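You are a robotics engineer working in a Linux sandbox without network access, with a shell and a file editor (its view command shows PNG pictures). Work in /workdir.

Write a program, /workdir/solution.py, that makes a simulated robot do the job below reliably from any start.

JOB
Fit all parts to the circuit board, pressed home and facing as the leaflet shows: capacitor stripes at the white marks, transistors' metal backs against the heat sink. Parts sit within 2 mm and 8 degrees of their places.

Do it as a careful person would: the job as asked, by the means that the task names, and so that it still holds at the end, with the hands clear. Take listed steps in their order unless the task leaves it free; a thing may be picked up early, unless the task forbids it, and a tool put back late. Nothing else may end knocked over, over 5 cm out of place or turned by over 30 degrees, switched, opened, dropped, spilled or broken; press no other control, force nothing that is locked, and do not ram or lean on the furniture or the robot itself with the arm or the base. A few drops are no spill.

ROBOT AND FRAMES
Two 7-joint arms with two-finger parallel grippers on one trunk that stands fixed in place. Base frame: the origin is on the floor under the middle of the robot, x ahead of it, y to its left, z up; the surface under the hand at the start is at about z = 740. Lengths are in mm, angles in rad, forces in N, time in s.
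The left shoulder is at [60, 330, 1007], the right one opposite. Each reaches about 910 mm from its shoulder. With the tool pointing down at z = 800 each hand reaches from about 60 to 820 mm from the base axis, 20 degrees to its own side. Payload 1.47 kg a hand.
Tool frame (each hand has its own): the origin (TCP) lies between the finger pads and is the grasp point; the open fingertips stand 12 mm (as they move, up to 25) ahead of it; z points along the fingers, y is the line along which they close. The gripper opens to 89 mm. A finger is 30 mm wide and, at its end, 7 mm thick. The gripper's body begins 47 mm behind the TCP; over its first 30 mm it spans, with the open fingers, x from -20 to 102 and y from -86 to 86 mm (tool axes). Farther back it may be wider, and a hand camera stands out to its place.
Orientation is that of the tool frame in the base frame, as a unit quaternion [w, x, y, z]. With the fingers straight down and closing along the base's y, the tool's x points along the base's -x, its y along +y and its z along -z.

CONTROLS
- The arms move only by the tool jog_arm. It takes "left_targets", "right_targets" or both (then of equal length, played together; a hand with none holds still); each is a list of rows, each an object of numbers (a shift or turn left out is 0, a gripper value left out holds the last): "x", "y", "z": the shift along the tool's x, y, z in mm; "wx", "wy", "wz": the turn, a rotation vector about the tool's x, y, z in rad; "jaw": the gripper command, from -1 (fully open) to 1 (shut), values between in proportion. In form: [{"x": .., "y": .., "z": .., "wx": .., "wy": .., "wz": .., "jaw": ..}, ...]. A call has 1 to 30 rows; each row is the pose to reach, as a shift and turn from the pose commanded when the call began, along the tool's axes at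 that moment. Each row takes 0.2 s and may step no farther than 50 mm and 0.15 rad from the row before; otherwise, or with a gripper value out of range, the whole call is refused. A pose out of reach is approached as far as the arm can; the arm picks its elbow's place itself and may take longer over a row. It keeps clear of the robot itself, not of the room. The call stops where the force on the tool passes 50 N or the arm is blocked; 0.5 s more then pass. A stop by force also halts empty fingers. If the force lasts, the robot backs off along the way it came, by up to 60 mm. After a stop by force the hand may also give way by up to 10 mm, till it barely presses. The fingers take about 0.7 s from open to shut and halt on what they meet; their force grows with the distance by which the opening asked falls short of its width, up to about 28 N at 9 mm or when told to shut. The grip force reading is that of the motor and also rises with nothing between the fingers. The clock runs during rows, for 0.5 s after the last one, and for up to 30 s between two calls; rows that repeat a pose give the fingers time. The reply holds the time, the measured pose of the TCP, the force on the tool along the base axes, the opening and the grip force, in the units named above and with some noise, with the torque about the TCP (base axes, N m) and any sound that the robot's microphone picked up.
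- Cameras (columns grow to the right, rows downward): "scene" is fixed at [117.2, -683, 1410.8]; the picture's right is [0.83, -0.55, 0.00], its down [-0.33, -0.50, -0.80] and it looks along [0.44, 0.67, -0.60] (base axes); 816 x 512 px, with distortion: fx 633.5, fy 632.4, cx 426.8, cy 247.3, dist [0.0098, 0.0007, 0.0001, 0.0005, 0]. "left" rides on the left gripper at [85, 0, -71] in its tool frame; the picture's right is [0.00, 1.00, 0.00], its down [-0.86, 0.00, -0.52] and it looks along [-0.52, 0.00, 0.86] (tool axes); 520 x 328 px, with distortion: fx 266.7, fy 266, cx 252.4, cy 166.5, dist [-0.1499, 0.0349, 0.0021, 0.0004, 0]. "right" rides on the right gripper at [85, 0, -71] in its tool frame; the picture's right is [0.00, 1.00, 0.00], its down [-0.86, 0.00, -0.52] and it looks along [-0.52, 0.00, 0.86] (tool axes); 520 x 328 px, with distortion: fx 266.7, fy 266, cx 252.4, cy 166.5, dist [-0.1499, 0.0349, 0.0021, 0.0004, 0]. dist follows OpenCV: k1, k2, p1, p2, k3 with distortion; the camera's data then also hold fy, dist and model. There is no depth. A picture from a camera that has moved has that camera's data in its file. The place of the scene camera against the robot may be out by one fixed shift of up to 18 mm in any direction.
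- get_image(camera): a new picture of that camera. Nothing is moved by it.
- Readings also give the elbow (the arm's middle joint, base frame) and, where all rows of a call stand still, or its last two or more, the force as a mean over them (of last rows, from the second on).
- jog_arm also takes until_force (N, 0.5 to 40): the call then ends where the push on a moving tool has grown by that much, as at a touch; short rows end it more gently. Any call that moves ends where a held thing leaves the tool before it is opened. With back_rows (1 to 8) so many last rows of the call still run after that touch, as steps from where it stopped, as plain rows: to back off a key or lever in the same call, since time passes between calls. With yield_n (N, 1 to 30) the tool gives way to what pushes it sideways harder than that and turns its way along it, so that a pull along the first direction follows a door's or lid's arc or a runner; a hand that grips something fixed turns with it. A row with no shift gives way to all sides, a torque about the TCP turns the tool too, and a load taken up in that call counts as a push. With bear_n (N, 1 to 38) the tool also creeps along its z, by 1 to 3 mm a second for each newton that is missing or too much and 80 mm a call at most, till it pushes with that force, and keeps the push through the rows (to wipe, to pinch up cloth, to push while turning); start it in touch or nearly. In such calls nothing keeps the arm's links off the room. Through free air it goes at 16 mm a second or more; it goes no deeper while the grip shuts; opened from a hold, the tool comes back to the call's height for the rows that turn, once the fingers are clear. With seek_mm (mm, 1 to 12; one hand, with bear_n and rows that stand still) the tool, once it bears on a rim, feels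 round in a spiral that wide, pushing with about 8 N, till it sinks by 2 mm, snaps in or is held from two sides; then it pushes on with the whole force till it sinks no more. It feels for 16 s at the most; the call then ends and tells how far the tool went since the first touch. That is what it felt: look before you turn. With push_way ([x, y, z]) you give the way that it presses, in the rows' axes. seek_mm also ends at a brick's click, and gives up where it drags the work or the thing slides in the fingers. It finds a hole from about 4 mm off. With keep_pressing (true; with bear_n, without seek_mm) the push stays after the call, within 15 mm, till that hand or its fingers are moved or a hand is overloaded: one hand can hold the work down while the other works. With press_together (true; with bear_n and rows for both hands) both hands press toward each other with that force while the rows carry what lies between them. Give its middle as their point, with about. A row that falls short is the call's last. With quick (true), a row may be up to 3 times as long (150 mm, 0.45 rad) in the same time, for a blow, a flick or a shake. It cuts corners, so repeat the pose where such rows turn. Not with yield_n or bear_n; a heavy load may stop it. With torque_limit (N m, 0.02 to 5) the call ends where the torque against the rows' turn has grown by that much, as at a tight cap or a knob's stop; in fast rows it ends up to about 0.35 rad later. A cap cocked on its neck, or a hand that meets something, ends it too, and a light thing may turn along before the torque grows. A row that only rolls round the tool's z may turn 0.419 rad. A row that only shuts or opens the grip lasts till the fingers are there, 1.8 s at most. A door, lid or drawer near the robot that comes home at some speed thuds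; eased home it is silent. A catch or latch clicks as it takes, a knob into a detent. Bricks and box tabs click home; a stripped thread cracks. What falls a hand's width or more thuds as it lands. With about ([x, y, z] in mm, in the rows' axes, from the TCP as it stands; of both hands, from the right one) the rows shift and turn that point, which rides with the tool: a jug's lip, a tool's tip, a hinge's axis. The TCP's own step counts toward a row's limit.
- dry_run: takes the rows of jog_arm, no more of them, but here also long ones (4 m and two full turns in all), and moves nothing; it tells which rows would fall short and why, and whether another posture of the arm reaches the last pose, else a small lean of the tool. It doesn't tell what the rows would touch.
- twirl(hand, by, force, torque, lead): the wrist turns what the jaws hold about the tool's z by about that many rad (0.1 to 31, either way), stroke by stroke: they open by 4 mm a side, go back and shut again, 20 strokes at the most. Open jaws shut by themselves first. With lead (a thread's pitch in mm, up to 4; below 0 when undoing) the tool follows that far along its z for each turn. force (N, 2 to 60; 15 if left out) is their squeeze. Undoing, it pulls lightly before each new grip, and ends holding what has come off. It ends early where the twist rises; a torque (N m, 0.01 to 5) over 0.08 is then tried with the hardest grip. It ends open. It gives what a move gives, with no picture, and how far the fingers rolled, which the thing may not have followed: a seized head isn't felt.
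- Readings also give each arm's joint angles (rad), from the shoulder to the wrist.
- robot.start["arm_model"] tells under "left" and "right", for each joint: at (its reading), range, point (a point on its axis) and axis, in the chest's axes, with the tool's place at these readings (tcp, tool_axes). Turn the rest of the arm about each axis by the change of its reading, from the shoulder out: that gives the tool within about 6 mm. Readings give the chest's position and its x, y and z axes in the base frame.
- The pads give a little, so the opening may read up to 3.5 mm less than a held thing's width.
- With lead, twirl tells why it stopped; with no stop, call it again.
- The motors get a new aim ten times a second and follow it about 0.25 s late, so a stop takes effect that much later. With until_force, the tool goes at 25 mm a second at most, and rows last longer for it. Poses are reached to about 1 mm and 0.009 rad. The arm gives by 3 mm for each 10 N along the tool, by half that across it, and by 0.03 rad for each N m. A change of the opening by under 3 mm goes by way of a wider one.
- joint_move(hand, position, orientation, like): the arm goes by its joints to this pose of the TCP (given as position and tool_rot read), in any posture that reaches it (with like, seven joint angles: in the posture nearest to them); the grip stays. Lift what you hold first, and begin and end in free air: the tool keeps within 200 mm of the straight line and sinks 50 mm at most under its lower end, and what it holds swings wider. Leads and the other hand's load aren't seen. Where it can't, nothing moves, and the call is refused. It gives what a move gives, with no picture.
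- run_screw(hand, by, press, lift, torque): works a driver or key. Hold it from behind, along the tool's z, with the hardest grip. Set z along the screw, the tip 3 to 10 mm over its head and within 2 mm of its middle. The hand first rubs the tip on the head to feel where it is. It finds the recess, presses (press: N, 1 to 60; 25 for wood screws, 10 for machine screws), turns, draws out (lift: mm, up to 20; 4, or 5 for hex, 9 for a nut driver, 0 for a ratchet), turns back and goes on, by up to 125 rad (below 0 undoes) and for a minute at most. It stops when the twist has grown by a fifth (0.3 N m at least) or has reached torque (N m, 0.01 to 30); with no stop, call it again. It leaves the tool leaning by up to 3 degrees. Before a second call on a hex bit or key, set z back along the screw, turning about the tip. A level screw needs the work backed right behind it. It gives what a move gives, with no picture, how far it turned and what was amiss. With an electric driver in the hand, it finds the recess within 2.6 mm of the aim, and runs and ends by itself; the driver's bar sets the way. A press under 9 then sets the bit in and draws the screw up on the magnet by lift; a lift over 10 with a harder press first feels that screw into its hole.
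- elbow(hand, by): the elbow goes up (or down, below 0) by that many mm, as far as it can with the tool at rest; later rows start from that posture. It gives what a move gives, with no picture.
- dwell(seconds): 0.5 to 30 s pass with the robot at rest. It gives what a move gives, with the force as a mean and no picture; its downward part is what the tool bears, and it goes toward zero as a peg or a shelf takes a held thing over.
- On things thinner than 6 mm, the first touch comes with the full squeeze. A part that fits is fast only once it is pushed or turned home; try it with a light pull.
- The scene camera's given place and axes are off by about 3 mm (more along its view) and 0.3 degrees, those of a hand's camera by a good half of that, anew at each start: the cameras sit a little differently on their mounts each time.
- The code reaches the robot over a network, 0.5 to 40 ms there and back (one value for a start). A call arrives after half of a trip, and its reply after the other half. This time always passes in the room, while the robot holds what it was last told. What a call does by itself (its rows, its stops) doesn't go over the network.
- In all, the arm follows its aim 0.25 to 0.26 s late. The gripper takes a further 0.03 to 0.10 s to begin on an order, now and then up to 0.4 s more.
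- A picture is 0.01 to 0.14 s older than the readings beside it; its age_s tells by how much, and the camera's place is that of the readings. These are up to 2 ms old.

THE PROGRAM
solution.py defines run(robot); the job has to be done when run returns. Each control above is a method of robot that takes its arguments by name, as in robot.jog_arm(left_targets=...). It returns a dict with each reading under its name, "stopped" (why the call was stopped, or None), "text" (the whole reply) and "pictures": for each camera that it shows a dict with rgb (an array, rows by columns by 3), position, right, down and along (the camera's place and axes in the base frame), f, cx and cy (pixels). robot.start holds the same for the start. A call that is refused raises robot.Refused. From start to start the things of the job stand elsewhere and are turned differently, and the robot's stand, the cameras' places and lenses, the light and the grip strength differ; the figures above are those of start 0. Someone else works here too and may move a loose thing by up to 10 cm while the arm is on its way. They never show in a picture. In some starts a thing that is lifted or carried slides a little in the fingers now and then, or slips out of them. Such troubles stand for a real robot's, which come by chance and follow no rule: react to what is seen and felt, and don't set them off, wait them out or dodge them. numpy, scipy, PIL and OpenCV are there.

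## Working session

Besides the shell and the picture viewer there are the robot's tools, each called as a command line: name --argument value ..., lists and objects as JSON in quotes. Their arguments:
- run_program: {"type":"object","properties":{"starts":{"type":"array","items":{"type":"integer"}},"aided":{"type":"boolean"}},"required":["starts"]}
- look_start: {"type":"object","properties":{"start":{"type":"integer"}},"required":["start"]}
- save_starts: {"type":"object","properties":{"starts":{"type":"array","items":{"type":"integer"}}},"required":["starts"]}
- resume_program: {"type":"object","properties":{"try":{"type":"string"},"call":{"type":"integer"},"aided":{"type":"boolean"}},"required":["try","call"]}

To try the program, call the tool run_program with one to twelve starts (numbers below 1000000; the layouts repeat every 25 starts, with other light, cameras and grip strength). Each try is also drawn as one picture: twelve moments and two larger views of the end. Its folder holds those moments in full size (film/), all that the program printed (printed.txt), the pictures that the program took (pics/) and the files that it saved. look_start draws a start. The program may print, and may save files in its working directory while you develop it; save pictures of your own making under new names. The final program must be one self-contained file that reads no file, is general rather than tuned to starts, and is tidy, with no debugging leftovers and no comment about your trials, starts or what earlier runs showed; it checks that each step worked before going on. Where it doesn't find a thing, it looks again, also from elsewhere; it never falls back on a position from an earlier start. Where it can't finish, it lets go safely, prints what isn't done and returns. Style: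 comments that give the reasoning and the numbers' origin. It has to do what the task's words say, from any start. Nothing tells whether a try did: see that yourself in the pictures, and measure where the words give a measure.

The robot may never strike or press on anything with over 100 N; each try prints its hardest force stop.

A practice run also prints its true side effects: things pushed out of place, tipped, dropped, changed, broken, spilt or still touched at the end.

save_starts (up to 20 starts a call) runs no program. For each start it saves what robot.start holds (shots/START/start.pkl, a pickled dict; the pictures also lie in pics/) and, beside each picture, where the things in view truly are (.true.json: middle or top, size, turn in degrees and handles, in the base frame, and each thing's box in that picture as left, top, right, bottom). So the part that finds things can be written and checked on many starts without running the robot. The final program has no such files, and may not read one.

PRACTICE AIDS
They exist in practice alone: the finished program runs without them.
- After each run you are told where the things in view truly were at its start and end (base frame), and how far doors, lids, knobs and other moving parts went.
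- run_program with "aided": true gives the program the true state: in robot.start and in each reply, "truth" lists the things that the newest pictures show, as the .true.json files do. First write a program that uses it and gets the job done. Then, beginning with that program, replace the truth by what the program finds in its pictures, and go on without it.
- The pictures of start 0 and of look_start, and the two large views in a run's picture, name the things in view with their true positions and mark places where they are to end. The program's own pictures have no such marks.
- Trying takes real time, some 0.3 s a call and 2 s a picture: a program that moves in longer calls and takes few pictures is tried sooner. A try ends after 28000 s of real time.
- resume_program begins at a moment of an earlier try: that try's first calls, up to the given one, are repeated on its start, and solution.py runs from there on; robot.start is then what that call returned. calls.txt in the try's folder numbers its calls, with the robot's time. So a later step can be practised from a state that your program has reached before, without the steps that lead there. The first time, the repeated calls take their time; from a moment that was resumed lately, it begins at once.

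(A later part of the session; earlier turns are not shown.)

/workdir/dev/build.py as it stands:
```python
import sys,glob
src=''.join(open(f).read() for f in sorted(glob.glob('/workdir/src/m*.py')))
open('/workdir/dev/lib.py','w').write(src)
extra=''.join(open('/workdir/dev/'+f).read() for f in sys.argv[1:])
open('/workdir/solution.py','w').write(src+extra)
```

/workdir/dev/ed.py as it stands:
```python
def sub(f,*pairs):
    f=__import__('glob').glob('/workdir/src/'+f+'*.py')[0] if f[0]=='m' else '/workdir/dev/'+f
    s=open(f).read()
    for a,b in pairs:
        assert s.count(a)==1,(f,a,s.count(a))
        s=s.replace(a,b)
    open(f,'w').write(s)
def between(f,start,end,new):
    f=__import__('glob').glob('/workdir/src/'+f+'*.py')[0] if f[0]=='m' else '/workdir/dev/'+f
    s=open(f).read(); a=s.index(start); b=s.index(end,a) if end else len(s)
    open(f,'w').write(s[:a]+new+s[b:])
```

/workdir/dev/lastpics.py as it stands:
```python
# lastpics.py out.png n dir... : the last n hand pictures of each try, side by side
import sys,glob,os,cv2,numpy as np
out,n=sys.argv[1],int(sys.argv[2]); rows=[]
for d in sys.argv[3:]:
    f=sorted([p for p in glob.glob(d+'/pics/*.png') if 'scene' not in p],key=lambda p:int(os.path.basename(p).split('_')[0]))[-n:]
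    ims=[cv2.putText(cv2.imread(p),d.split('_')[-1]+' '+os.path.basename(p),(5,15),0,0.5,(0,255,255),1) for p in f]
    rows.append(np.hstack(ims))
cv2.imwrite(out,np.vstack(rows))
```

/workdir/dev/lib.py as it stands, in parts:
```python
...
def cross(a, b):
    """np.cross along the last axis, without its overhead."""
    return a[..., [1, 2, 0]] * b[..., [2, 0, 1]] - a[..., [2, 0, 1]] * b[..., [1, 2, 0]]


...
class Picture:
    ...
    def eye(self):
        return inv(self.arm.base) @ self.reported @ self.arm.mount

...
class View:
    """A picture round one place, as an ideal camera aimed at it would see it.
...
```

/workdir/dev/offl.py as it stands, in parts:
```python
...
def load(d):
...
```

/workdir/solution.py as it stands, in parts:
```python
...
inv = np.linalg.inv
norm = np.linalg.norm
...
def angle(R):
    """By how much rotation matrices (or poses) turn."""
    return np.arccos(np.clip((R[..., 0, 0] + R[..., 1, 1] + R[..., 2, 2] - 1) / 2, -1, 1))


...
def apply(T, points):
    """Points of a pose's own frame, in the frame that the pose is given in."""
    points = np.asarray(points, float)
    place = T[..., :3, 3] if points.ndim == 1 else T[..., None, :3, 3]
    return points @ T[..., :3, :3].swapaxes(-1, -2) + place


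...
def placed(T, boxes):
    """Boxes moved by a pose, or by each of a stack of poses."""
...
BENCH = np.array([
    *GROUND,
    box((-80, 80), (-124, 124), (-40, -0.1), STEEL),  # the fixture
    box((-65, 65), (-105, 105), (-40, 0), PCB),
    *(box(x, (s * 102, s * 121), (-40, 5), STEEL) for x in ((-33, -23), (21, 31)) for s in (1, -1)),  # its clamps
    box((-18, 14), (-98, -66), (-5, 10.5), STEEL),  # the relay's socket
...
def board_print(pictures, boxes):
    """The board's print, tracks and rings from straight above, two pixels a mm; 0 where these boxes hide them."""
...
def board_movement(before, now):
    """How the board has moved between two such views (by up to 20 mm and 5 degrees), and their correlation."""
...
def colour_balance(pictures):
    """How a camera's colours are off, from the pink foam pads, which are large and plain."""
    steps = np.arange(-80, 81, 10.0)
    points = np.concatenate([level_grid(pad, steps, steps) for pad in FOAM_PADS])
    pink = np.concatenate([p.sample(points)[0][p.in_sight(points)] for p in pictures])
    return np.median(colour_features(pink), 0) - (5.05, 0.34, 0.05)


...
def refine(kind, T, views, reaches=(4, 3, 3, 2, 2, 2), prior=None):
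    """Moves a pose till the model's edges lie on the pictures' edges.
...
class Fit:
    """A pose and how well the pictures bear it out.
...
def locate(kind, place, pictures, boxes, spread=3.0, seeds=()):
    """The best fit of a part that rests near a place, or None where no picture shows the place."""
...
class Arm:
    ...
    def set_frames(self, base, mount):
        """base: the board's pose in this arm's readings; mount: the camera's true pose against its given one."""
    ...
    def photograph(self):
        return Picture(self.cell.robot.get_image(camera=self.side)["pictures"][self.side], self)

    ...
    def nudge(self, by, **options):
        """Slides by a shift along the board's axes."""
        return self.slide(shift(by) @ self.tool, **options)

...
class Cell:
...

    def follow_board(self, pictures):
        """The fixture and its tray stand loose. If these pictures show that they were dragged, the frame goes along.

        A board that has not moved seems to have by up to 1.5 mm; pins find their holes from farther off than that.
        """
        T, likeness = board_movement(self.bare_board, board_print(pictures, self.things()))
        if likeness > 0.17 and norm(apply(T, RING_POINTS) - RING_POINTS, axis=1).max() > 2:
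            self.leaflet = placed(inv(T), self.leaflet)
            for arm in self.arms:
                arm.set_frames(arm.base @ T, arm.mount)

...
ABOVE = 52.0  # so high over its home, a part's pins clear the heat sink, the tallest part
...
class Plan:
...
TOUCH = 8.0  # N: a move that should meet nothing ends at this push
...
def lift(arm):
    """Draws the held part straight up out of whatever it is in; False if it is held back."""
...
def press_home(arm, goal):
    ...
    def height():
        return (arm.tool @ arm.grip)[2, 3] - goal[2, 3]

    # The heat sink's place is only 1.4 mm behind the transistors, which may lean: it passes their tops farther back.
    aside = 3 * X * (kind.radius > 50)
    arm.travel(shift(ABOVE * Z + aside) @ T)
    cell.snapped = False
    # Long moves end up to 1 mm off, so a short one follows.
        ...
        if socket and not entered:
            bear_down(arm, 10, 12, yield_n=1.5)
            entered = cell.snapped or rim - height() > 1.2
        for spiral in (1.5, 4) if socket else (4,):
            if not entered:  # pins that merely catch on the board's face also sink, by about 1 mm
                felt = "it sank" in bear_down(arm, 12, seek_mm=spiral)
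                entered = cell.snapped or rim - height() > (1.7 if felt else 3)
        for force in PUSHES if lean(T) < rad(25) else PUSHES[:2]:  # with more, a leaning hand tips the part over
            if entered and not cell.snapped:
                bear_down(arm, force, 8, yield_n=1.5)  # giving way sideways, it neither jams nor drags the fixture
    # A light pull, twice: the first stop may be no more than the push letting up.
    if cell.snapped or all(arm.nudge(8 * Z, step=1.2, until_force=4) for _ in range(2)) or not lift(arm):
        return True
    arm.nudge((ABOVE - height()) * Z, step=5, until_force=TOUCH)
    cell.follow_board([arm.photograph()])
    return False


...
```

```bash
cd /workdir/dev; export OMP_NUM_THREADS=1 OPENBLAS_NUM_THREADS=1; python3 - <<'E'
from ed import *
sub('m8',
('''        return (arm.tool @ arm.grip)[2, 3] - goal[2, 3]

''','''        return (arm.tool @ arm.grip)[2, 3] - goal[2, 3]

    def astray():  # farther aside than the widest spiral and the holes' play, it is skidding or has slid off its socket
        return norm((arm.tool - T)[:2, 3]) > 7

'''),
('''            if entered and not cell.snapped:
''','''            if entered and not cell.snapped and not astray():
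'''),
('''    if cell.snapped or all(arm.nudge(8 * Z, step=1.2, until_force=4) for _ in range(2)) or not lift(arm):
        return True
    arm.nudge((ABOVE - height()) * Z, step=5, until_force=TOUCH)
    cell.follow_board([arm.photograph()])
''','''    fast = cell.snapped or not astray() and all(arm.nudge(8 * Z, step=1.2, until_force=4) for _ in range(2))
    if fast or not lift(arm):
        return True
    arm.nudge((ABOVE - height()) * Z, step=5, until_force=TOUCH)
    cell.follow_board([arm.photograph()], least=1)  # after a miss, even a small shift is likely to be real
'''))
sub('m6',
('def follow_board(self, pictures):','def follow_board(self, pictures, least=2):'),
('''A board that has not moved seems to have by up to 1.5 mm; pins find their holes from farther off than that.''',
 '''A board that has not moved seems to have by up to 1.5 mm, so only a shift of over least mm counts.'''),
('axis=1).max() > 2:','axis=1).max() > least:'))
E
cd /workdir; awk 'length>120' src/*.py; python3 dev/build.py; python3 -c "import solution"; diff /tmp/solution_033.py solution.py; cp solution.py /tmp/solution_036.py
```

```text
1582c1582
<     def follow_board(self, pictures):
---
>     def follow_board(self, pictures, least=2):
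1585c1585
<         A board that has not moved seems to have by up to 1.5 mm; pins find their holes from farther off than that.
---
>         A board that has not moved seems to have by up to 1.5 mm, so only a shift of over least mm counts.
1588c1588
<         if likeness > 0.17 and norm(apply(T, RING_POINTS) - RING_POINTS, axis=1).max() > 2:
---
>         if likeness > 0.17 and norm(apply(T, RING_POINTS) - RING_POINTS, axis=1).max() > least:
2227a2228,2230
>     def astray():  # farther aside than the widest spiral and the holes' play, it is skidding or has slid off its socket
>         return norm((arm.tool - T)[:2, 3]) > 7
> 
2250c2253
<             if entered and not cell.snapped:
---
>             if entered and not cell.snapped and not astray():
2253c2256,2257
<     if cell.snapped or all(arm.nudge(8 * Z, step=1.2, until_force=4) for _ in range(2)) or not lift(arm):
---
>     fast = cell.snapped or not astray() and all(arm.nudge(8 * Z, step=1.2, until_force=4) for _ in range(2))
>     if fast or not lift(arm):
2256c2260
<     cell.follow_board([arm.photograph()])
---
>     cell.follow_board([arm.photograph()], least=1)  # after a miss, even a small shift is likely to be real
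```

```bash
cd /workdir; grep -h "= board_movement" runs/02[5-9]_*/log.txt runs/03[01]_*/log.txt | grep -v check_fitted | cut -c1-140
```

```text
    T, likeness = board_movement(self.bare_board, board_print(pictures, self.things()))
   379    = board_movement [ 0.  -0.5] 0.00deg m0.5 v0.48 press_home [([645.0, -89.0], -90.0)]
  1203    = board_movement [0. 0.] -0.25deg m0.5 v0.35 press_home [([595.0, 61.0], -90.0)]
   156    = board_movement [0. 0.] 0.00deg m0.0 v0.65 press_home [([445.0, -39.0], -90.0)]
   771    = board_movement [ 1. 13.] 3.00deg m16.4 v0.12 press_home [([455.0, -107.0], -85.0)]
   801    = board_movement [ 1. 13.] 3.00deg m16.4 v0.12 press_home [([455.0, -107.0], -85.0)]
   832    = board_movement [ 1. 13.] 3.25deg m16.7 v0.12 press_home [([455.0, -107.0], -85.0)]
   971    = board_movement [ 1.5 13. ] 3.00deg m16.5 v0.12 press_home [([455.0, -107.0], -85.0)]
   996    = board_movement [ 1.5 13.5] 3.00deg m17.0 v0.13 press_home [([455.0, -107.0], -85.0)]
  1022    = board_movement [ 1.5 13.5] 3.00deg m17.0 v0.12 press_home [([455.0, -107.0], -85.0)]
  1065    = board_movement [ 1.  13.5] 3.25deg m17.2 v0.12 press_home [([455.0, -107.0], -85.0)]
  1144    = board_movement [ 2.5 11. ] 4.99deg m17.6 v0.11 press_home [([455.0, -107.0], -85.0)]
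  1174    = board_movement [ 2.5 11.5] 4.99deg m18.1 v0.12 press_home [([455.0, -107.0], -85.0)]
  1204    = board_movement [ 2.5 11.5] 4.99deg m18.1 v0.13 press_home [([455.0, -107.0], -85.0)]
  1235    = board_movement [ 2.5 11. ] 4.99deg m17.6 v0.12 press_home [([455.0, -107.0], -85.0)]
  1349    = board_movement [ 1.  13.5] 3.25deg m17.2 v0.12 press_home [([455.0, -107.0], -85.0)]
  1378    = board_movement [ 1.5 13.5] 3.00deg m17.0 v0.12 press_home [([455.0, -107.0], -85.0)]
  1407    = board_movement [ 1.5 13.5] 3.00deg m17.0 v0.13 press_home [([455.0, -107.0], -85.0)]
  1438    = board_movement [ 1.5 13.5] 3.00deg m17.0 v0.12 press_home [([455.0, -107.0], -85.0)]
  1538    = board_movement [ 2.5 11.5] 4.99deg m18.1 v0.13 press_home [([455.0, -107.0], -85.0)]
  1569    = board_movement [ 2.5 11.5] 4.99deg m18.1 v0.13 press_home [([455.0, -107.0], -85.0)]
  1600    = board_movement [ 2.5 11.5] 4.99deg m18.1 v0.14 press_home [([455.0, -107.0], -85.0)]
  1631    = board_movement [ 2.  11.5] 4.99deg m17.9 v0.13 press_home [([455.0, -107.0], -85.0)]
  1794    = board_movement [ 2.5 12. ] 4.99deg m18.5 v0.13 press_home [([455.0, -107.0], -85.0)]
  1826    = board_movement [ 2.5 12. ] 4.99deg m18.5 v0.13 press_home [([455.0, -107.0], -85.0)]
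  1857    = board_movement [ 2.5 11.5] 4.99deg m18.1 v0.14 press_home [([455.0, -107.0], -85.0)]
  1887    = board_movement [ 2.5 12. ] 4.99deg m18.5 v0.13 press_home [([455.0, -107.0], -85.0)]
  1999    = board_movement [ 0.5 10.5] 3.25deg m14.1 v0.11 press_home [([455.0, -106.0], -85.0)]
  2026    = board_movement [ 1. 11.] 3.25deg m14.8 v0.11 press_home [([455.0, -106.0], -85.0)]
  2055    = board_movement [ 1.5 11. ] 3.00deg m14.6 v0.12 press_home [([455.0, -106.0], -85.0)]
  2081    = board_movement [ 1. 11.] 3.25deg m14.8 v0.11 press_home [([455.0, -106.0], -85.0)]
  2275    = board_movement [  3.5 -17. ] 3.75deg m20.7 v0.09 press_home [([455.0, -106.0], -85.0)]
  2302    = board_movement [-0.5 13. ] -1.75deg m14.7 v0.09 press_home [([455.0, -106.0], -85.0)]
  2329    = board_movement [  4.5 -17. ] 4.00deg m20.9 v0.09 press_home [([455.0, -106.0], -85.0)]
  2357    = board_movement [ 0.5 13.5] 3.25deg m17.0 v0.09 press_home [([455.0, -106.0], -85.0)]
  2493    = board_movement [ 1. 13.] 4.99deg m18.9 v0.15 press_home [([455.0, -106.0], -85.0)]
  2671    = board_movement [ 3.5 17.5] 4.99deg m24.0 v0.14 press_home [([455.0, -103.0], -86.0)]
  2787    = board_movement [ 3.5 15.5] 4.99deg m22.1 v0.18 press_home [([455.0, -103.0], -86.0)]
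  2817    = board_movement [ 0.  -0.5] 0.00deg m0.5 v0.19 press_home [([455.0, -103.0], -86.0)]
  2850    = board_movement [-0.5  0. ] 0.25deg m0.9 v0.19 press_home [([455.0, -103.0], -86.0)]
  2883    = board_movement [-0.5  0.5] 0.25deg m1.1 v0.21 press_home [([455.0, -103.0], -86.0)]
  3011    = board_movement [0. 0.] 0.00deg m0.0 v0.20 press_home [([455.0, -103.0], -86.0)]
  3042    = board_movement [0. 0.] 0.00deg m0.0 v0.20 press_home [([455.0, -103.0], -86.0)]
  3072    = board_movement [0. 0.] 0.00deg m0.0 v0.19 press_home [([455.0, -103.0], -86.0)]
  3105    = board_movement [0. 0.] 0.25deg m0.5 v0.19 press_home [([455.0, -103.0], -86.0)]
  3305    = board_movement [ 0.  -0.5] 0.50deg m1.2 v0.15 press_home [([455.0, -103.0], -86.0)]
  3331    = board_movement [-0.5 -0.5] 0.75deg m2.1 v0.15 press_home [([455.0, -103.0], -86.0)]
  3464    = board_movement [-1.   0.5] 0.75deg m2.2 v0.17 press_home [([454.0, -102.0], -85.0)]
  3495    = board_movement [-0.5  0.5] 0.25deg m1.1 v0.15 press_home [([454.0, -102.0], -85.0)]
  1343    = board_movement [0. 0.] 0.00deg m0.0 v0.34 press_home [([545.0, -89.0], -90.0)]
  1548    = board_movement [ 0. -1.] 0.25deg m1.3 v0.18 press_home [([545.0, -89.0], -90.0)]
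   333    = board_movement [-0.5  0. ] 0.00deg m0.5 v0.54 press_home [([545.0, 61.0], -90.0)]
   520    = board_movement [0. 0.] -0.25deg m0.5 v0.41 press_home [([445.0, -39.0], -90.0)]
   658    = board_movement [0. 1.] 0.00deg m1.0 v0.44 press_home [([445.0, -39.0], -90.0)]
  1426    = board_movement [0. 0.] 0.00deg m0.0 v0.46 press_home [([545.0, 61.0], -90.0)]
  1458    = board_movement [0. 0.] 0.00deg m0.0 v0.43 press_home [([545.0, 61.0], -90.0)]
   799    = board_movement [0.5 0.5] 0.00deg m0.7 v0.42 press_home [([645.0, -89.0], -90.0)]
   748    = board_movement [ 0.  -0.5] 0.00deg m0.5 v0.65 press_home [([445.0, -39.0], -90.0)]
  1666    = board_movement [-1.  0.] -0.50deg m1.6 v0.16 press_home []
```

run_program --starts '[218,219,220,221,222,223,224,237,238,242]'

```text
start 218: the program ran to its end; ended at 2470 s after 1527 calls; force stops 0; side effects: none; picture: runs/036_start218/film.png
truly, at the start (base frame, mm): power transistor middle [440.0, 286.0, 771.0], turned -90.0 degrees; power transistor middle [440.0, 238.0, 771.0], turned -90.0 degrees; power transistor middle [440.0, 190.0, 771.0], turned 90.0 degrees; power transistor middle [440.0, 142.0, 771.0], turned -90.0 degrees; heat sink middle [603.0, 173.0, 763.0], turned 90.0 degrees; capacitor middle [572.0, -177.0, 764.0], turned -157.0 degrees; capacitor middle [596.0, -293.0, 752.0], turned -104.0 degrees; capacitor middle [570.0, -425.0, 759.0], turned 19.0 degrees; choke coil middle [302.0, -284.0, 759.0], turned -41.0 degrees; relay middle [607.0, -146.0, 757.0], turned 27.0 degrees; screw terminal middle [249.0, 171.0, 758.0], turned 55.0 degrees; screw terminal middle [416.0, 357.0, 747.0], turned -29.0 degrees; logic card middle [374.0, 146.0, 772.0], turned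 -90.0 degrees; orange blade fuse middle [589.0, -231.0, 751.0], turned 7.0 degrees; yellow blade fuse middle [271.0, -40.0, 755.0], turned -52.0 degrees; circuit board fixture middle [445.0, -39.0, 766.0], turned -90.0 degrees
truly, at the end (base frame, mm): heat sink middle [493.0, -43.0, 785.0], turned -92.0 degrees; capacitor middle [439.0, -41.0, 783.0], turned -92.0 degrees; capacitor middle [440.0, -1.0, 783.0], turned -92.0 degrees; capacitor middle [442.0, 38.0, 783.0], turned -92.0 degrees; choke coil middle [437.0, -81.0, 781.0], turned 88.0 degrees; relay middle [436.0, -124.0, 788.0], turned -92.0 degrees; screw terminal middle [391.0, 8.0, 776.0], turned -92.0 degrees; screw terminal middle [392.0, 44.0, 776.0], turned -92.0 degrees; logic card middle [391.0, -38.0, 788.0], turned -92.0 degrees; orange blade fuse middle [389.0, -83.0, 786.0], turned -92.0 degrees; yellow blade fuse middle [388.0, -122.0, 786.0], turned -92.0 degrees; circuit board fixture middle [441.0, -42.0, 766.0], turned -92.0 degrees

start 219: the program ran to its end; ended at 1794 s after 1091 calls; force stops 0; side effects: none; picture: runs/036_start219/film.png
truly, at the start (base frame, mm): power transistor middle [490.0, 336.0, 771.0], turned -90.0 degrees; power transistor middle [490.0, 288.0, 771.0], turned -90.0 degrees; power transistor middle [490.0, 240.0, 771.0], turned 90.0 degrees; power transistor middle [490.0, 192.0, 771.0], turned -90.0 degrees; heat sink middle [684.0, 284.0, 750.0], turned 69.0 degrees; capacitor middle [555.0, -179.0, 776.0], turned -90.0 degrees; capacitor middle [663.0, -293.0, 753.0], turned 91.0 degrees; capacitor middle [518.0, -397.0, 753.0], turned -12.0 degrees; choke coil middle [337.0, -224.0, 759.0], turned 79.0 degrees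; relay middle [654.0, -41.0, 757.0], turned -34.0 degrees; screw terminal middle [369.0, 270.0, 763.0], turned -107.0 degrees; screw terminal middle [597.0, 87.0, 758.0], turned 46.0 degrees; logic card middle [424.0, 196.0, 772.0], turned -90.0 degrees; orange blade fuse middle [343.0, 0.0, 755.0], turned 121.0 degrees; yellow blade fuse middle [673.0, -252.0, 744.0], turned 56.0 degrees; circuit board fixture middle [495.0, 11.0, 766.0], turned -90.0 degrees
truly, at the end (base frame, mm): power transistor middle [534.0, -43.0, 778.0], turned -90.0 degrees; power transistor middle [534.0, -7.0, 778.0], turned -90.0 degrees; power transistor middle [534.0, 65.0, 778.0], turned -90.0 degrees; power transistor middle [534.0, 29.0, 778.0], turned -90.0 degrees; heat sink middle [547.0, 11.0, 785.0], turned -90.0 degrees; capacitor middle [493.0, 91.0, 783.0], turned -90.0 degrees; capacitor middle [493.0, 11.0, 783.0], turned -90.0 degrees; capacitor middle [493.0, 51.0, 783.0], turned -90.0 degrees; choke coil middle [493.0, -29.0, 781.0], turned 90.0 degrees; relay middle [493.0, -71.0, 788.0], turned -90.0 degrees; screw terminal middle [443.0, 59.0, 776.0], turned -90.0 degrees; screw terminal middle [443.0, 95.0, 776.0], turned -90.0 degrees; logic card middle [445.0, 13.0, 788.0], turned -90.0 degrees; orange blade fuse middle [445.0, -33.0, 786.0], turned 90.0 degrees; yellow blade fuse middle [445.0, -72.0, 786.0], turned -90.0 degrees

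start 220: the program ran to its end; ended at 1730 s after 1024 calls; force stops 0; side effects: none; picture: runs/036_start220/film.png
truly, at the start (base frame, mm): power transistor middle [540.0, 286.0, 771.0], turned -90.0 degrees; power transistor middle [540.0, 238.0, 771.0], turned -90.0 degrees; power transistor middle [540.0, 190.0, 771.0], turned 90.0 degrees; power transistor middle [540.0, 142.0, 771.0], turned -90.0 degrees; heat sink middle [610.0, 211.0, 778.0], turned -90.0 degrees; capacitor middle [698.0, -171.0, 752.0], turned -139.0 degrees; capacitor middle [719.0, -267.0, 753.0], turned -134.0 degrees; capacitor middle [605.0, -349.0, 776.0], turned 90.0 degrees; choke coil middle [431.0, -53.0, 759.0], turned 140.0 degrees; relay middle [368.0, -200.0, 768.0], turned -166.0 degrees; screw terminal middle [674.0, 200.0, 763.0], turned 90.0 degrees; screw terminal middle [395.0, 15.0, 758.0], turned 79.0 degrees; logic card middle [474.0, 146.0, 772.0], turned -90.0 degrees; orange blade fuse middle [703.0, -305.0, 744.0], turned 35.0 degrees; yellow blade fuse middle [408.0, -239.0, 755.0], turned -103.0 degrees; circuit board fixture middle [545.0, -39.0, 766.0], turned -90.0 degrees
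truly, at the end (base frame, mm): power transistor middle [584.0, -93.0, 778.0], turned -90.0 degrees; power transistor middle [584.0, -21.0, 778.0], turned -90.0 degrees; power transistor middle [584.0, 15.0, 778.0], turned -90.0 degrees; power transistor middle [584.0, -57.0, 778.0], turned -90.0 degrees; heat sink middle [597.0, -39.0, 785.0], turned -90.0 degrees; capacitor middle [543.0, 41.0, 783.0], turned -90.0 degrees; capacitor middle [543.0, -39.0, 783.0], turned -90.0 degrees; capacitor middle [543.0, 1.0, 783.0], turned -90.0 degrees; choke coil middle [543.0, -79.0, 781.0], turned 90.0 degrees; screw terminal middle [493.0, 9.0, 776.0], turned -90.0 degrees; screw terminal middle [493.0, 45.0, 776.0], turned -90.0 degrees; logic card middle [495.0, -37.0, 788.0], turned -90.0 degrees

start 221: the program ran to its end; ended at 2215 s after 1312 calls; force stops 0; side effects: none; picture: runs/036_start221/film.png
truly, at the start (base frame, mm): power transistor middle [540.0, 386.0, 771.0], turned -90.0 degrees; power transistor middle [540.0, 338.0, 771.0], turned -90.0 degrees; power transistor middle [540.0, 290.0, 771.0], turned 90.0 degrees; power transistor middle [540.0, 242.0, 771.0], turned -90.0 degrees; heat sink middle [610.0, 311.0, 778.0], turned -90.0 degrees; capacitor middle [705.0, -88.0, 753.0], turned -91.0 degrees; capacitor middle [605.0, -189.0, 776.0], turned 0.0 degrees; capacitor middle [632.0, -346.0, 753.0], turned 46.0 degrees; choke coil middle [407.0, 45.0, 760.0], turned 9.0 degrees; relay middle [666.0, -222.0, 765.0], turned -29.0 degrees; screw terminal middle [462.0, 492.0, 747.0], turned -23.0 degrees; screw terminal middle [710.0, 287.0, 747.0], turned -43.0 degrees; logic card middle [474.0, 246.0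, 772.0], turned -90.0 degrees; orange blade fuse middle [371.0, -267.0, 755.0], turned 129.0 degrees; yellow blade fuse middle [410.0, 12.0, 755.0], turned -42.0 degrees; circuit board fixture middle [545.0, 61.0, 766.0], turned -90.0 degrees
truly, at the end (base frame, mm): power transistor middle [584.0, 43.0, 778.0], turned -90.0 degrees; power transistor middle [584.0, 79.0, 778.0], turned -90.0 degrees; power transistor middle [584.0, 7.0, 778.0], turned -90.0 degrees; power transistor middle [584.0, 115.0, 778.0], turned -90.0 degrees; heat sink middle [597.0, 61.0, 785.0], turned -90.0 degrees; capacitor middle [543.0, 61.0, 783.0], turned -90.0 degrees; capacitor middle [543.0, 101.0, 783.0], turned -90.0 degrees; capacitor middle [543.0, 141.0, 783.0], turned -90.0 degrees; choke coil middle [543.0, 21.0, 781.0], turned 90.0 degrees; relay middle [543.0, -21.0, 788.0], turned -90.0 degrees; screw terminal middle [493.0, 109.0, 776.0], turned -90.0 degrees; screw terminal middle [493.0, 145.0, 776.0], turned -90.0 degrees; logic card middle [495.0, 63.0, 788.0], turned -90.0 degrees; orange blade fuse middle [495.0, 17.0, 786.0], turned 90.0 degrees; yellow blade fuse middle [495.0, -22.0, 786.0], turned -90.0 degrees

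start 222: the program ran to its end; ended at 1765 s after 1018 calls; force stops 0; side effects: none; picture: runs/036_start222/film.png
truly, at the start (base frame, mm): power transistor middle [690.0, 386.0, 771.0], turned -90.0 degrees; power transistor middle [690.0, 338.0, 771.0], turned -90.0 degrees; power transistor middle [690.0, 290.0, 771.0], turned 90.0 degrees; power transistor middle [690.0, 242.0, 771.0], turned -90.0 degrees; heat sink middle [760.0, 311.0, 778.0], turned -90.0 degrees; capacitor middle [755.0, -129.0, 776.0], turned -90.0 degrees; capacitor middle [755.0, -189.0, 776.0], turned 0.0 degrees; capacitor middle [773.0, -318.0, 753.0], turned 11.0 degrees; choke coil middle [594.0, -331.0, 748.0], turned 167.0 degrees; relay middle [803.0, -121.0, 769.0], turned 105.0 degrees; screw terminal middle [523.0, 287.0, 758.0], turned -136.0 degrees; screw terminal middle [533.0, 350.0, 758.0], turned -134.0 degrees; logic card middle [624.0, 246.0, 772.0], turned -90.0 degrees; orange blade fuse middle [824.0, -305.0, 752.0], turned -22.0 degrees; yellow blade fuse middle [567.0, 134.0, 755.0], turned -102.0 degrees; controller job board middle [660.0, 61.0, 751.0], turned -90.0 degrees
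truly, at the end (base frame, mm): power transistor middle [732.0, 81.0, 778.0], turned -90.0 degrees; power transistor middle [732.0, 9.0, 778.0], turned -90.0 degrees; power transistor middle [732.0, 45.0, 778.0], turned -90.0 degrees; power transistor middle [732.0, 117.0, 779.0], turned -90.0 degrees; heat sink middle [745.0, 63.0, 785.0], turned -90.0 degrees; capacitor middle [691.0, 62.0, 783.0], turned -90.0 degrees; capacitor middle [691.0, 142.0, 783.0], turned -90.0 degrees; capacitor middle [691.0, 103.0, 783.0], turned -90.0 degrees; choke coil middle [692.0, 22.0, 781.0], turned 90.0 degrees; relay middle [692.0, -19.0, 788.0], turned -90.0 degrees; screw terminal middle [641.0, 111.0, 776.0], turned -90.0 degrees; screw terminal middle [641.0, 147.0, 776.0], turned -90.0 degrees; logic card middle [643.0, 64.0, 788.0], turned -90.0 degrees; orange blade fuse middle [644.0, 18.0, 786.0], turned 90.0 degrees; yellow blade fuse middle [644.0, -21.0, 786.0], turned -90.0 degrees

start 223: the program ran to its end; ended at 1817 s after 1063 calls; force stops 0; side effects: none; picture: runs/036_start223/film.png
truly, at the start (base frame, mm): power transistor middle [640.0, 286.0, 771.0], turned -90.0 degrees; power transistor middle [640.0, 238.0, 771.0], turned -90.0 degrees; power transistor middle [640.0, 190.0, 771.0], turned 90.0 degrees; power transistor middle [640.0, 142.0, 771.0], turned -90.0 degrees; heat sink middle [797.0, 234.0, 757.0], turned 96.0 degrees; capacitor middle [813.0, -282.0, 752.0], turned -93.0 degrees; capacitor middle [812.0, -319.0, 752.0], turned 110.0 degrees; capacitor middle [747.0, -454.0, 753.0], turned 9.0 degrees; choke coil middle [518.0, -13.0, 759.0], turned -107.0 degrees; relay middle [517.0, -125.0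, 768.0], turned -78.0 degrees; screw terminal middle [557.0, 374.0, 747.0], turned -41.0 degrees; screw terminal middle [691.0, 352.0, 747.0], turned 129.0 degrees; logic card middle [574.0, 146.0, 772.0], turned -90.0 degrees; orange blade fuse middle [462.0, -297.0, 755.0], turned 17.0 degrees; yellow blade fuse middle [757.0, -383.0, 755.0], turned -154.0 degrees; controller job board middle [610.0, -39.0, 751.0], turned -90.0 degrees
truly, at the end (base frame, mm): power transistor middle [684.0, -57.0, 778.0], turned -90.0 degrees; power transistor middle [684.0, -93.0, 778.0], turned -90.0 degrees; power transistor middle [684.0, -21.0, 778.0], turned -90.0 degrees; power transistor middle [684.0, 15.0, 778.0], turned -90.0 degrees; heat sink middle [697.0, -39.0, 785.0], turned -90.0 degrees; capacitor middle [643.0, -39.0, 783.0], turned -90.0 degrees; capacitor middle [643.0, 1.0, 783.0], turned -90.0 degrees; capacitor middle [643.0, 41.0, 783.0], turned -90.0 degrees; choke coil middle [643.0, -79.0, 781.0], turned -90.0 degrees; relay middle [643.0, -121.0, 788.0], turned -90.0 degrees; screw terminal middle [593.0, 9.0, 776.0], turned -90.0 degrees; screw terminal middle [593.0, 45.0, 776.0], turned -90.0 degrees; logic card middle [595.0, -37.0, 788.0], turned -90.0 degrees; orange blade fuse middle [595.0, -83.0, 786.0], turned -90.0 degrees; yellow blade fuse middle [595.0, -122.0, 786.0], turned -90.0 degrees

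start 224: the program ran to its end; ended at 1844 s after 1079 calls; force stops 0; side effects: none; picture: runs/036_start224/film.png
truly, at the start (base frame, mm): power transistor middle [440.0, 386.0, 771.0], turned -90.0 degrees; power transistor middle [440.0, 338.0, 771.0], turned -90.0 degrees; power transistor middle [440.0, 290.0, 771.0], turned 90.0 degrees; power transistor middle [440.0, 242.0, 771.0], turned -90.0 degrees; heat sink middle [510.0, 311.0, 778.0], turned -90.0 degrees; capacitor middle [504.0, -105.0, 777.0], turned 90.0 degrees; capacitor middle [603.0, -237.0, 752.0], turned 153.0 degrees; capacitor middle [625.0, -261.0, 752.0], turned -83.0 degrees; choke coil middle [632.0, -1.0, 756.0], turned 27.0 degrees; relay middle [283.0, -358.0, 754.0], turned -69.0 degrees; screw terminal middle [313.0, 318.0, 761.0], turned -74.0 degrees; screw terminal middle [296.0, 277.0, 758.0], turned 23.0 degrees; logic card middle [374.0, 246.0, 772.0], turned -90.0 degrees; orange blade fuse middle [588.0, -167.0, 751.0], turned 11.0 degrees; yellow blade fuse middle [307.0, 111.0, 755.0], turned 41.0 degrees; circuit board fixture middle [445.0, 61.0, 766.0], turned -90.0 degrees
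truly, at the end (base frame, mm): power transistor middle [485.0, 2.0, 778.0], turned -90.0 degrees; power transistor middle [485.0, 38.0, 778.0], turned -90.0 degrees; power transistor middle [485.0, 74.0, 778.0], turned -90.0 degrees; heat sink middle [499.0, 56.0, 785.0], turned -90.0 degrees; capacitor middle [445.0, 57.0, 783.0], turned -90.0 degrees; capacitor middle [445.0, 96.0, 783.0], turned -90.0 degrees; capacitor middle [445.0, 137.0, 783.0], turned -90.0 degrees; choke coil middle [445.0, 17.0, 781.0], turned 90.0 degrees; relay middle [444.0, -26.0, 788.0], turned -90.0 degrees; screw terminal middle [395.0, 141.0, 776.0], turned -90.0 degrees; screw terminal middle [395.0, 105.0, 776.0], turned -90.0 degrees; logic card middle [396.0, 58.0, 788.0], turned -90.0 degrees; orange blade fuse middle [397.0, 12.0, 786.0], turned -90.0 degrees; yellow blade fuse middle [396.0, -27.0, 786.0], turned -90.0 degrees; controller job board middle [412.0, 57.0, 751.0], turned -90.0 degrees; circuit board fixture middle [447.0, 56.0, 766.0], turned -90.0 degrees

start 237: the program ran to its end; ended at 1796 s after 1044 calls; force stops 0; side effects: none; picture: runs/036_start237/film.png
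truly, at the start (base frame, mm): power transistor middle [590.0, 336.0, 771.0], turned -90.0 degrees; power transistor middle [590.0, 288.0, 771.0], turned -90.0 degrees; power transistor middle [590.0, 240.0, 771.0], turned 90.0 degrees; power transistor middle [590.0, 192.0, 771.0], turned -90.0 degrees; heat sink middle [744.0, 320.0, 758.0], turned -108.0 degrees; capacitor middle [765.0, -181.0, 752.0], turned -35.0 degrees; capacitor middle [761.0, -263.0, 753.0], turned -81.0 degrees; capacitor middle [690.0, -381.0, 752.0], turned -14.0 degrees; choke coil middle [739.0, 11.0, 754.0], turned 113.0 degrees; relay middle [464.0, -223.0, 769.0], turned 72.0 degrees; screw terminal middle [535.0, 385.0, 747.0], turned 166.0 degrees; screw terminal middle [472.0, 90.0, 758.0], turned 151.0 degrees; logic card middle [524.0, 196.0, 772.0], turned -90.0 degrees; orange blade fuse middle [531.0, -375.0, 744.0], turned -4.0 degrees; yellow blade fuse middle [635.0, -376.0, 744.0], turned -173.0 degrees; circuit board fixture middle [595.0, 11.0, 766.0], turned -90.0 degrees
truly, at the end (base frame, mm): power transistor middle [634.0, 29.0, 778.0], turned -90.0 degrees; power transistor middle [634.0, -7.0, 778.0], turned -90.0 degrees; power transistor middle [634.0, -43.0, 778.0], turned -90.0 degrees; power transistor middle [634.0, 65.0, 778.0], turned -90.0 degrees; heat sink middle [647.0, 11.0, 785.0], turned -90.0 degrees; capacitor middle [593.0, 51.0, 783.0], turned -90.0 degrees; capacitor middle [593.0, 91.0, 783.0], turned -90.0 degrees; capacitor middle [593.0, 11.0, 783.0], turned -90.0 degrees; choke coil middle [593.0, -29.0, 781.0], turned -90.0 degrees; relay middle [593.0, -71.0, 788.0], turned -89.0 degrees; screw terminal middle [543.0, 59.0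, 776.0], turned -90.0 degrees; screw terminal middle [543.0, 95.0, 776.0], turned -90.0 degrees; logic card middle [545.0, 13.0, 788.0], turned -90.0 degrees; orange blade fuse middle [545.0, -33.0, 786.0], turned 90.0 degrees; yellow blade fuse middle [545.0, -72.0, 786.0], turned -90.0 degrees

start 238: the program ran to its end; ended at 1743 s after 1010 calls; force stops 0; side effects: none; picture: runs/036_start238/film.png
truly, at the start (base frame, mm): power transistor middle [590.0, 336.0, 771.0], turned -90.0 degrees; power transistor middle [590.0, 288.0, 771.0], turned -90.0 degrees; power transistor middle [590.0, 240.0, 771.0], turned 90.0 degrees; power transistor middle [590.0, 192.0, 771.0], turned -90.0 degrees; heat sink middle [742.0, 232.0, 757.0], turned 91.0 degrees; capacitor middle [655.0, -179.0, 776.0], turned -90.0 degrees; capacitor middle [705.0, -176.0, 763.0], turned 166.0 degrees; capacitor middle [666.0, -390.0, 752.0], turned -166.0 degrees; choke coil middle [445.0, -310.0, 759.0], turned 86.0 degrees; relay middle [559.0, -397.0, 754.0], turned 69.0 degrees; screw terminal middle [554.0, 393.0, 753.0], turned 20.0 degrees; screw terminal middle [450.0, 344.0, 758.0], turned 173.0 degrees; logic card middle [524.0, 196.0, 772.0], turned -90.0 degrees; orange blade fuse middle [739.0, -132.0, 751.0], turned 97.0 degrees; yellow blade fuse middle [452.0, -56.0, 755.0], turned -165.0 degrees; controller job board middle [560.0, 11.0, 751.0], turned -90.0 degrees
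truly, at the end (base frame, mm): power transistor middle [634.0, 29.0, 778.0], turned -90.0 degrees; power transistor middle [634.0, -7.0, 778.0], turned -90.0 degrees; power transistor middle [634.0, -43.0, 778.0], turned -90.0 degrees; power transistor middle [634.0, 65.0, 778.0], turned -90.0 degrees; heat sink middle [647.0, 11.0, 785.0], turned -90.0 degrees; capacitor middle [593.0, 51.0, 783.0], turned -90.0 degrees; capacitor middle [593.0, 91.0, 783.0], turned -90.0 degrees; capacitor middle [593.0, 11.0, 783.0], turned -90.0 degrees; choke coil middle [593.0, -29.0, 781.0], turned -90.0 degrees; relay middle [593.0, -71.0, 788.0], turned -90.0 degrees; screw terminal middle [543.0, 95.0, 776.0], turned -90.0 degrees; screw terminal middle [543.0, 59.0, 776.0], turned -90.0 degrees; logic card middle [545.0, 13.0, 788.0], turned -90.0 degrees; orange blade fuse middle [545.0, -33.0, 786.0], turned -90.0 degrees; yellow blade fuse middle [545.0, -72.0, 786.0], turned -90.0 degrees

start 242: the program ran to its end; ended at 1690 s after 994 calls; force stops 0; side effects: none; picture: runs/036_start242/film.png
truly, at the start (base frame, mm): power transistor middle [540.0, 286.0, 771.0], turned -90.0 degrees; power transistor middle [540.0, 238.0, 771.0], turned -90.0 degrees; power transistor middle [540.0, 190.0, 771.0], turned 90.0 degrees; power transistor middle [540.0, 142.0, 771.0], turned -90.0 degrees; heat sink middle [610.0, 211.0, 778.0], turned -90.0 degrees; capacitor middle [605.0, -229.0, 776.0], turned -90.0 degrees; capacitor middle [714.0, -306.0, 759.0], turned -108.0 degrees; capacitor middle [650.0, -456.0, 753.0], turned -144.0 degrees; choke coil middle [397.0, -353.0, 759.0], turned 146.0 degrees; relay middle [661.0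, -233.0, 768.0], turned 2.0 degrees; screw terminal middle [384.0, 70.0, 758.0], turned -31.0 degrees; screw terminal middle [379.0, 171.0, 758.0], turned -13.0 degrees; logic card middle [474.0, 146.0, 772.0], turned -90.0 degrees; orange blade fuse middle [703.0, -364.0, 744.0], turned -3.0 degrees; yellow blade fuse middle [365.0, -152.0, 755.0], turned -52.0 degrees; circuit board fixture middle [545.0, -39.0, 766.0], turned -90.0 degrees
truly, at the end (base frame, mm): power transistor middle [584.0, -93.0, 778.0], turned -90.0 degrees; power transistor middle [584.0, -57.0, 778.0], turned -90.0 degrees; power transistor middle [584.0, -21.0, 778.0], turned -90.0 degrees; power transistor middle [584.0, 15.0, 778.0], turned -90.0 degrees; heat sink middle [597.0, -39.0, 785.0], turned -90.0 degrees; capacitor middle [543.0, 1.0, 783.0], turned -90.0 degrees; capacitor middle [543.0, 41.0, 783.0], turned -90.0 degrees; capacitor middle [543.0, -39.0, 783.0], turned -90.0 degrees; choke coil middle [543.0, -79.0, 781.0], turned -90.0 degrees; relay middle [543.0, -121.0, 788.0], turned -90.0 degrees; screw terminal middle [493.0, 45.0, 776.0], turned -90.0 degrees; screw terminal middle [493.0, 9.0, 776.0], turned -90.0 degrees; logic card middle [495.0, -37.0, 788.0], turned -90.0 degrees; orange blade fuse middle [495.0, -83.0, 786.0], turned 90.0 degrees; yellow blade fuse middle [495.0, -122.0, 786.0], turned -90.0 degrees
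```

```bash
cd /workdir; export OMP_NUM_THREADS=1 OPENBLAS_NUM_THREADS=1; cmp solution.py /tmp/solution_036.py && cmp solution.py runs/036_start218/solution.py && echo "same file"; cat runs/036_*/printed.txt; python3 dev/lastpics.py /tmp/o.png 3 runs/036_start218 runs/036_start220 runs/036_start224 runs/036_start222
cat > dev/measure.py <<'E'
# measure.py dir : each part's pose against its home, from the last pictures that show it
from offl import *
cell,pic,gi,f=load(sys.argv[1])
homes=[(k,i,h) for k in cell.kinds for i,h in enumerate(k.homes)]
full=lambda but=None:np.concatenate([BENCH]+[placed(h,k.boxes) for k,i,h in homes if h is not but])
n=len(gi); T,v=board_movement(cell.bare_board,board_print([pic(i) for i in range(n-3,n)],full()))
for a in cell.arms: a.set_frames(a.base@T,a.mount); a.balance=colour_balance([p for p in map(pic,range(1,29)) if p.arm is a])
ps=[pic(i) for i in range(n-3,n)]; print('board',T[:2,3],np.degrees(T[1,0]).round(2),round(v,2))
for k,i,h in homes:
    if k.name not in sys.argv[2:]: continue
    m=apply(h,k.middle); best=locate(k,m,ps,full(h),seeds=[h])
    if not best: print(k.name,i+1,'not seen'); continue
    t=Fit(k,*refine(k,h,best.views,(3,2,2)))
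    print(k.name,i+1,f"q{t.quality:.2f}",(apply(t.pose,k.middle)-m).round(1),np.degrees(angle(inv(h)@t.pose)).round(1))
E
python3 dev/measure.py runs/036_start218 transistor; python3 dev/measure.py runs/036_start220 relay "yellow fuse" "orange fuse"; python3 dev/measure.py runs/036_start224 transistor
```

```text
same file
right 5 [445.88 -40.22 770.5 ] -0.02
left 5 [444.37 -38.78 768.75] 0.07
board [-4.  -2.5] -2.25 0.36
transistor 1 not seen
transistor 2 not seen
transistor 3 not seen
transistor 4 not seen
right 4 [544.04 -38.79 771.19] -0.0
left 3 [544.97 -38.81 768.83] -0.04
board [-1.   0.5] 0.0 0.4
relay 1 q1.44 [ 0.3 -0.5 -1.4] 2.0
yellow fuse 1 q1.29 [ 0.3 -0.2  0.3] 1.8
orange fuse 1 q1.28 [ 0.4 -0.2  0.5] 2.1
right 4 [446.27  61.6  769.94] -0.04
left 5 [444.32  60.77 768.42] 0.03
board [ 1.5 -4.5] -0.25 0.32
transistor 1 not seen
transistor 2 not seen
transistor 3 not seen
transistor 4 not seen
```

View /tmp/o.png

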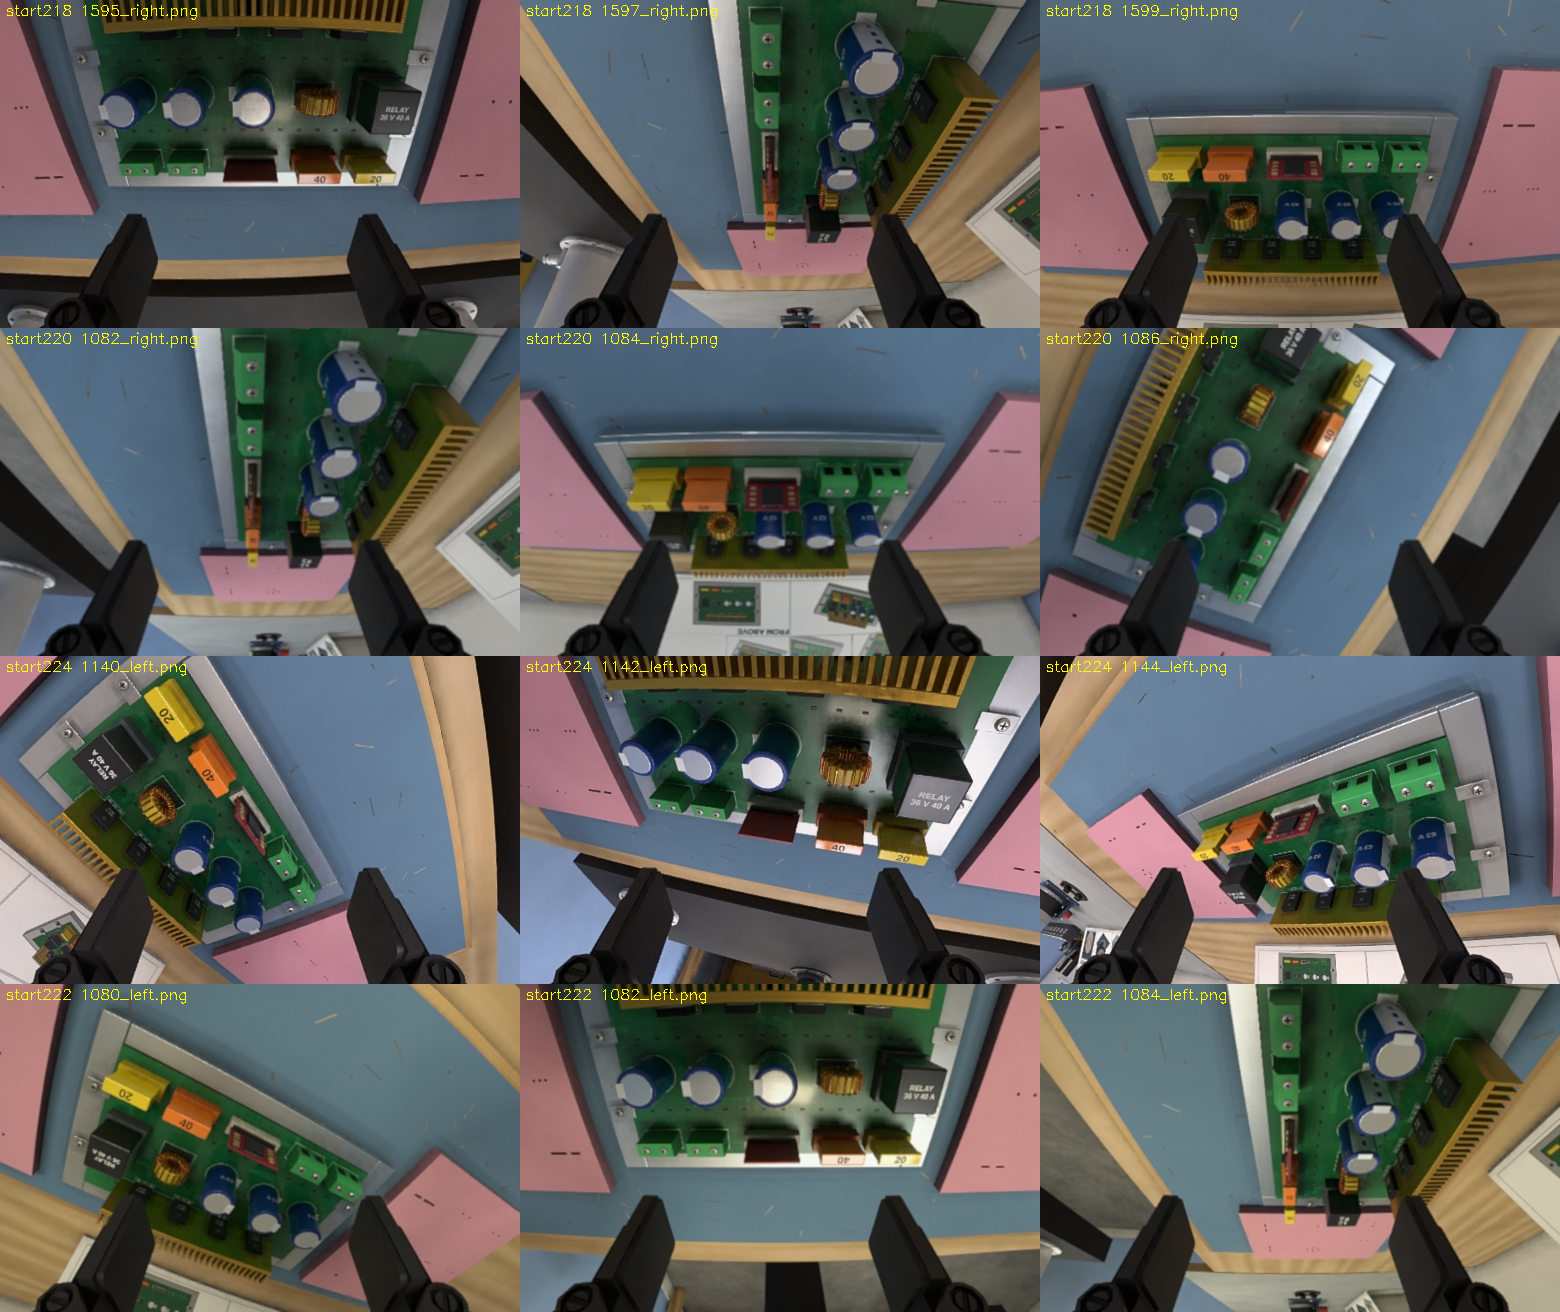

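```bash
cd /workdir; export OMP_NUM_THREADS=1 OPENBLAS_NUM_THREADS=1; cat > dev/events.py <<'E'
# events.py dir... : searches for lost parts (4 views of one point from afar), and the transistors after the heat sink
from offl import *
def meet(ps):
    A=sum(np.eye(3)-np.outer(p.eye[:3,2],p.eye[:3,2]) for p in ps); b=sum((np.eye(3)-np.outer(p.eye[:3,2],p.eye[:3,2]))@p.eye[:3,3] for p in ps)
    x=np.linalg.lstsq(A,b,rcond=None)[0]; return x,max(norm(np.cross(x-p.eye[:3,3],p.eye[:3,2])) for p in ps),min(norm(x-p.eye[:3,3]) for p in ps)
rows=[]
for d in sys.argv[1:]:
    import io,contextlib
    with contextlib.redirect_stdout(io.StringIO()): cell,pic,gi,f=load(d)
    P=[pic(i) for i in range(len(gi))]; ev=[]; i=29
    while i<len(P)-3:
        x,e,r=meet(P[i:i+4])
        if e<12 and r>245:
            ev.append((P[i].call,round(P[i].t),x[:2].round().tolist()))
            rows.append(np.hstack([cv2.putText(cv2.resize(P[j].rgb[...,::-1],(222,140),interpolation=cv2.INTER_AREA).copy(),f"{d[-3:]} {P[j].t:.0f}s"+'*'*(j==i),(3,12),0,0.42,(0,255,255),1) for j in (i-4,i-3,i-2,i-1,i,i+1,i+4)])); i+=4
        else: i+=1
    print(d[-3:],ev)
    if d[-3:] in('218','224'):
        for a in cell.arms: a.balance=colour_balance([p for p in P[1:29] if p.arm is a])
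        tr,hs=cell.kinds[:2]; m=apply(hs.homes[0],hs.middle)
        i=[i for i in range(29,len(P)-2) if meet(P[i:i+3])[1]<8 and norm(meet(P[i:i+3])[0]-m)<12][-1]; ps=P[i:i+3]
        boxes=lambda but=None:np.concatenate([BENCH,placed(hs.homes[0],hs.boxes)]+[placed(h,tr.boxes) for h in tr.homes if h is not but])
        T,v=board_movement(cell.bare_board,board_print(ps,boxes()))
        for a in cell.arms: a.set_frames(a.base@T,a.mount)
        ps=[pic(j) for j in range(i,i+3)]
        for h in tr.homes:
            m=apply(h,tr.middle); t=Fit(tr,*refine(tr,h,[View(p,m,tr.radius+15,boxes(h)) for p in ps],(3,2,2)))
            print('   transistor at',round(ps[0].t),f"q{t.quality:.2f}",(apply(t.pose,tr.middle)-m).round(1),np.degrees(angle(inv(h)@t.pose)).round(1))
cv2.imwrite('/tmp/o.png',np.vstack(rows[:11]))
if rows[11:]: cv2.imwrite('/tmp/o2.png',np.vstack(rows[11:]))
print(len(rows))
E
rm -f /tmp/o2.png; python3 dev/events.py runs/036_*
```

```text
218 [(218, 329, [-19.0, 220.0]), (374, 602, [35.0, 188.0]), (405, 651, [-1.0, 163.0]), (504, 809, [47.0, -200.0]), (975, 1587, [59.0, 241.0]), (1030, 1672, [-2.0, 262.0]), (1272, 2062, [21.0, 190.0]), (1328, 2150, [25.0, 246.0])]
   transistor at 765 q1.44 [ 1.   0.4 -0.8] 1.9
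   transistor at 765 q1.39 [ 1.  -0.6 -1.8] 3.2
   transistor at 765 q1.61 [ 1.1 -1.3 -2.5] 3.3
   transistor at 765 q1.54 [ 1.2 -2.1 -2.6] 3.3
219 [(465, 757, [40.0, -248.0]), (523, 845, [-2.0, 0.0]), (963, 1575, [-50.0, -50.0])]
220 [(190, 300, [-39.0, 221.0]), (533, 874, [-1.0, -0.0])]
221 [(233, 364, [29.0, 29.0]), (255, 400, [112.0, -41.0]), (286, 458, [-13.0, 182.0]), (917, 1566, [26.0, 258.0]), (1223, 2068, [-86.0, 186.0])]
222 []
223 [(249, 418, [113.0, 292.0])]
224 [(766, 1318, [-0.0, 318.0])]
   transistor at 426 q1.65 [ 0.1 -0.2  0. ] 3.3
   transistor at 426 q1.64 [ 0.  -0.2  0.3] 2.4
   transistor at 426 q1.58 [-0.1  0.2 -0.1] 2.6
   transistor at 426 q1.76 [ 0.   0.1 -0.3] 1.4
237 []
238 [(478, 814, [78.0, -335.0])]
242 [(819, 1410, [159.0, -332.0]), (852, 1454, [59.0, -254.0])]
23
```

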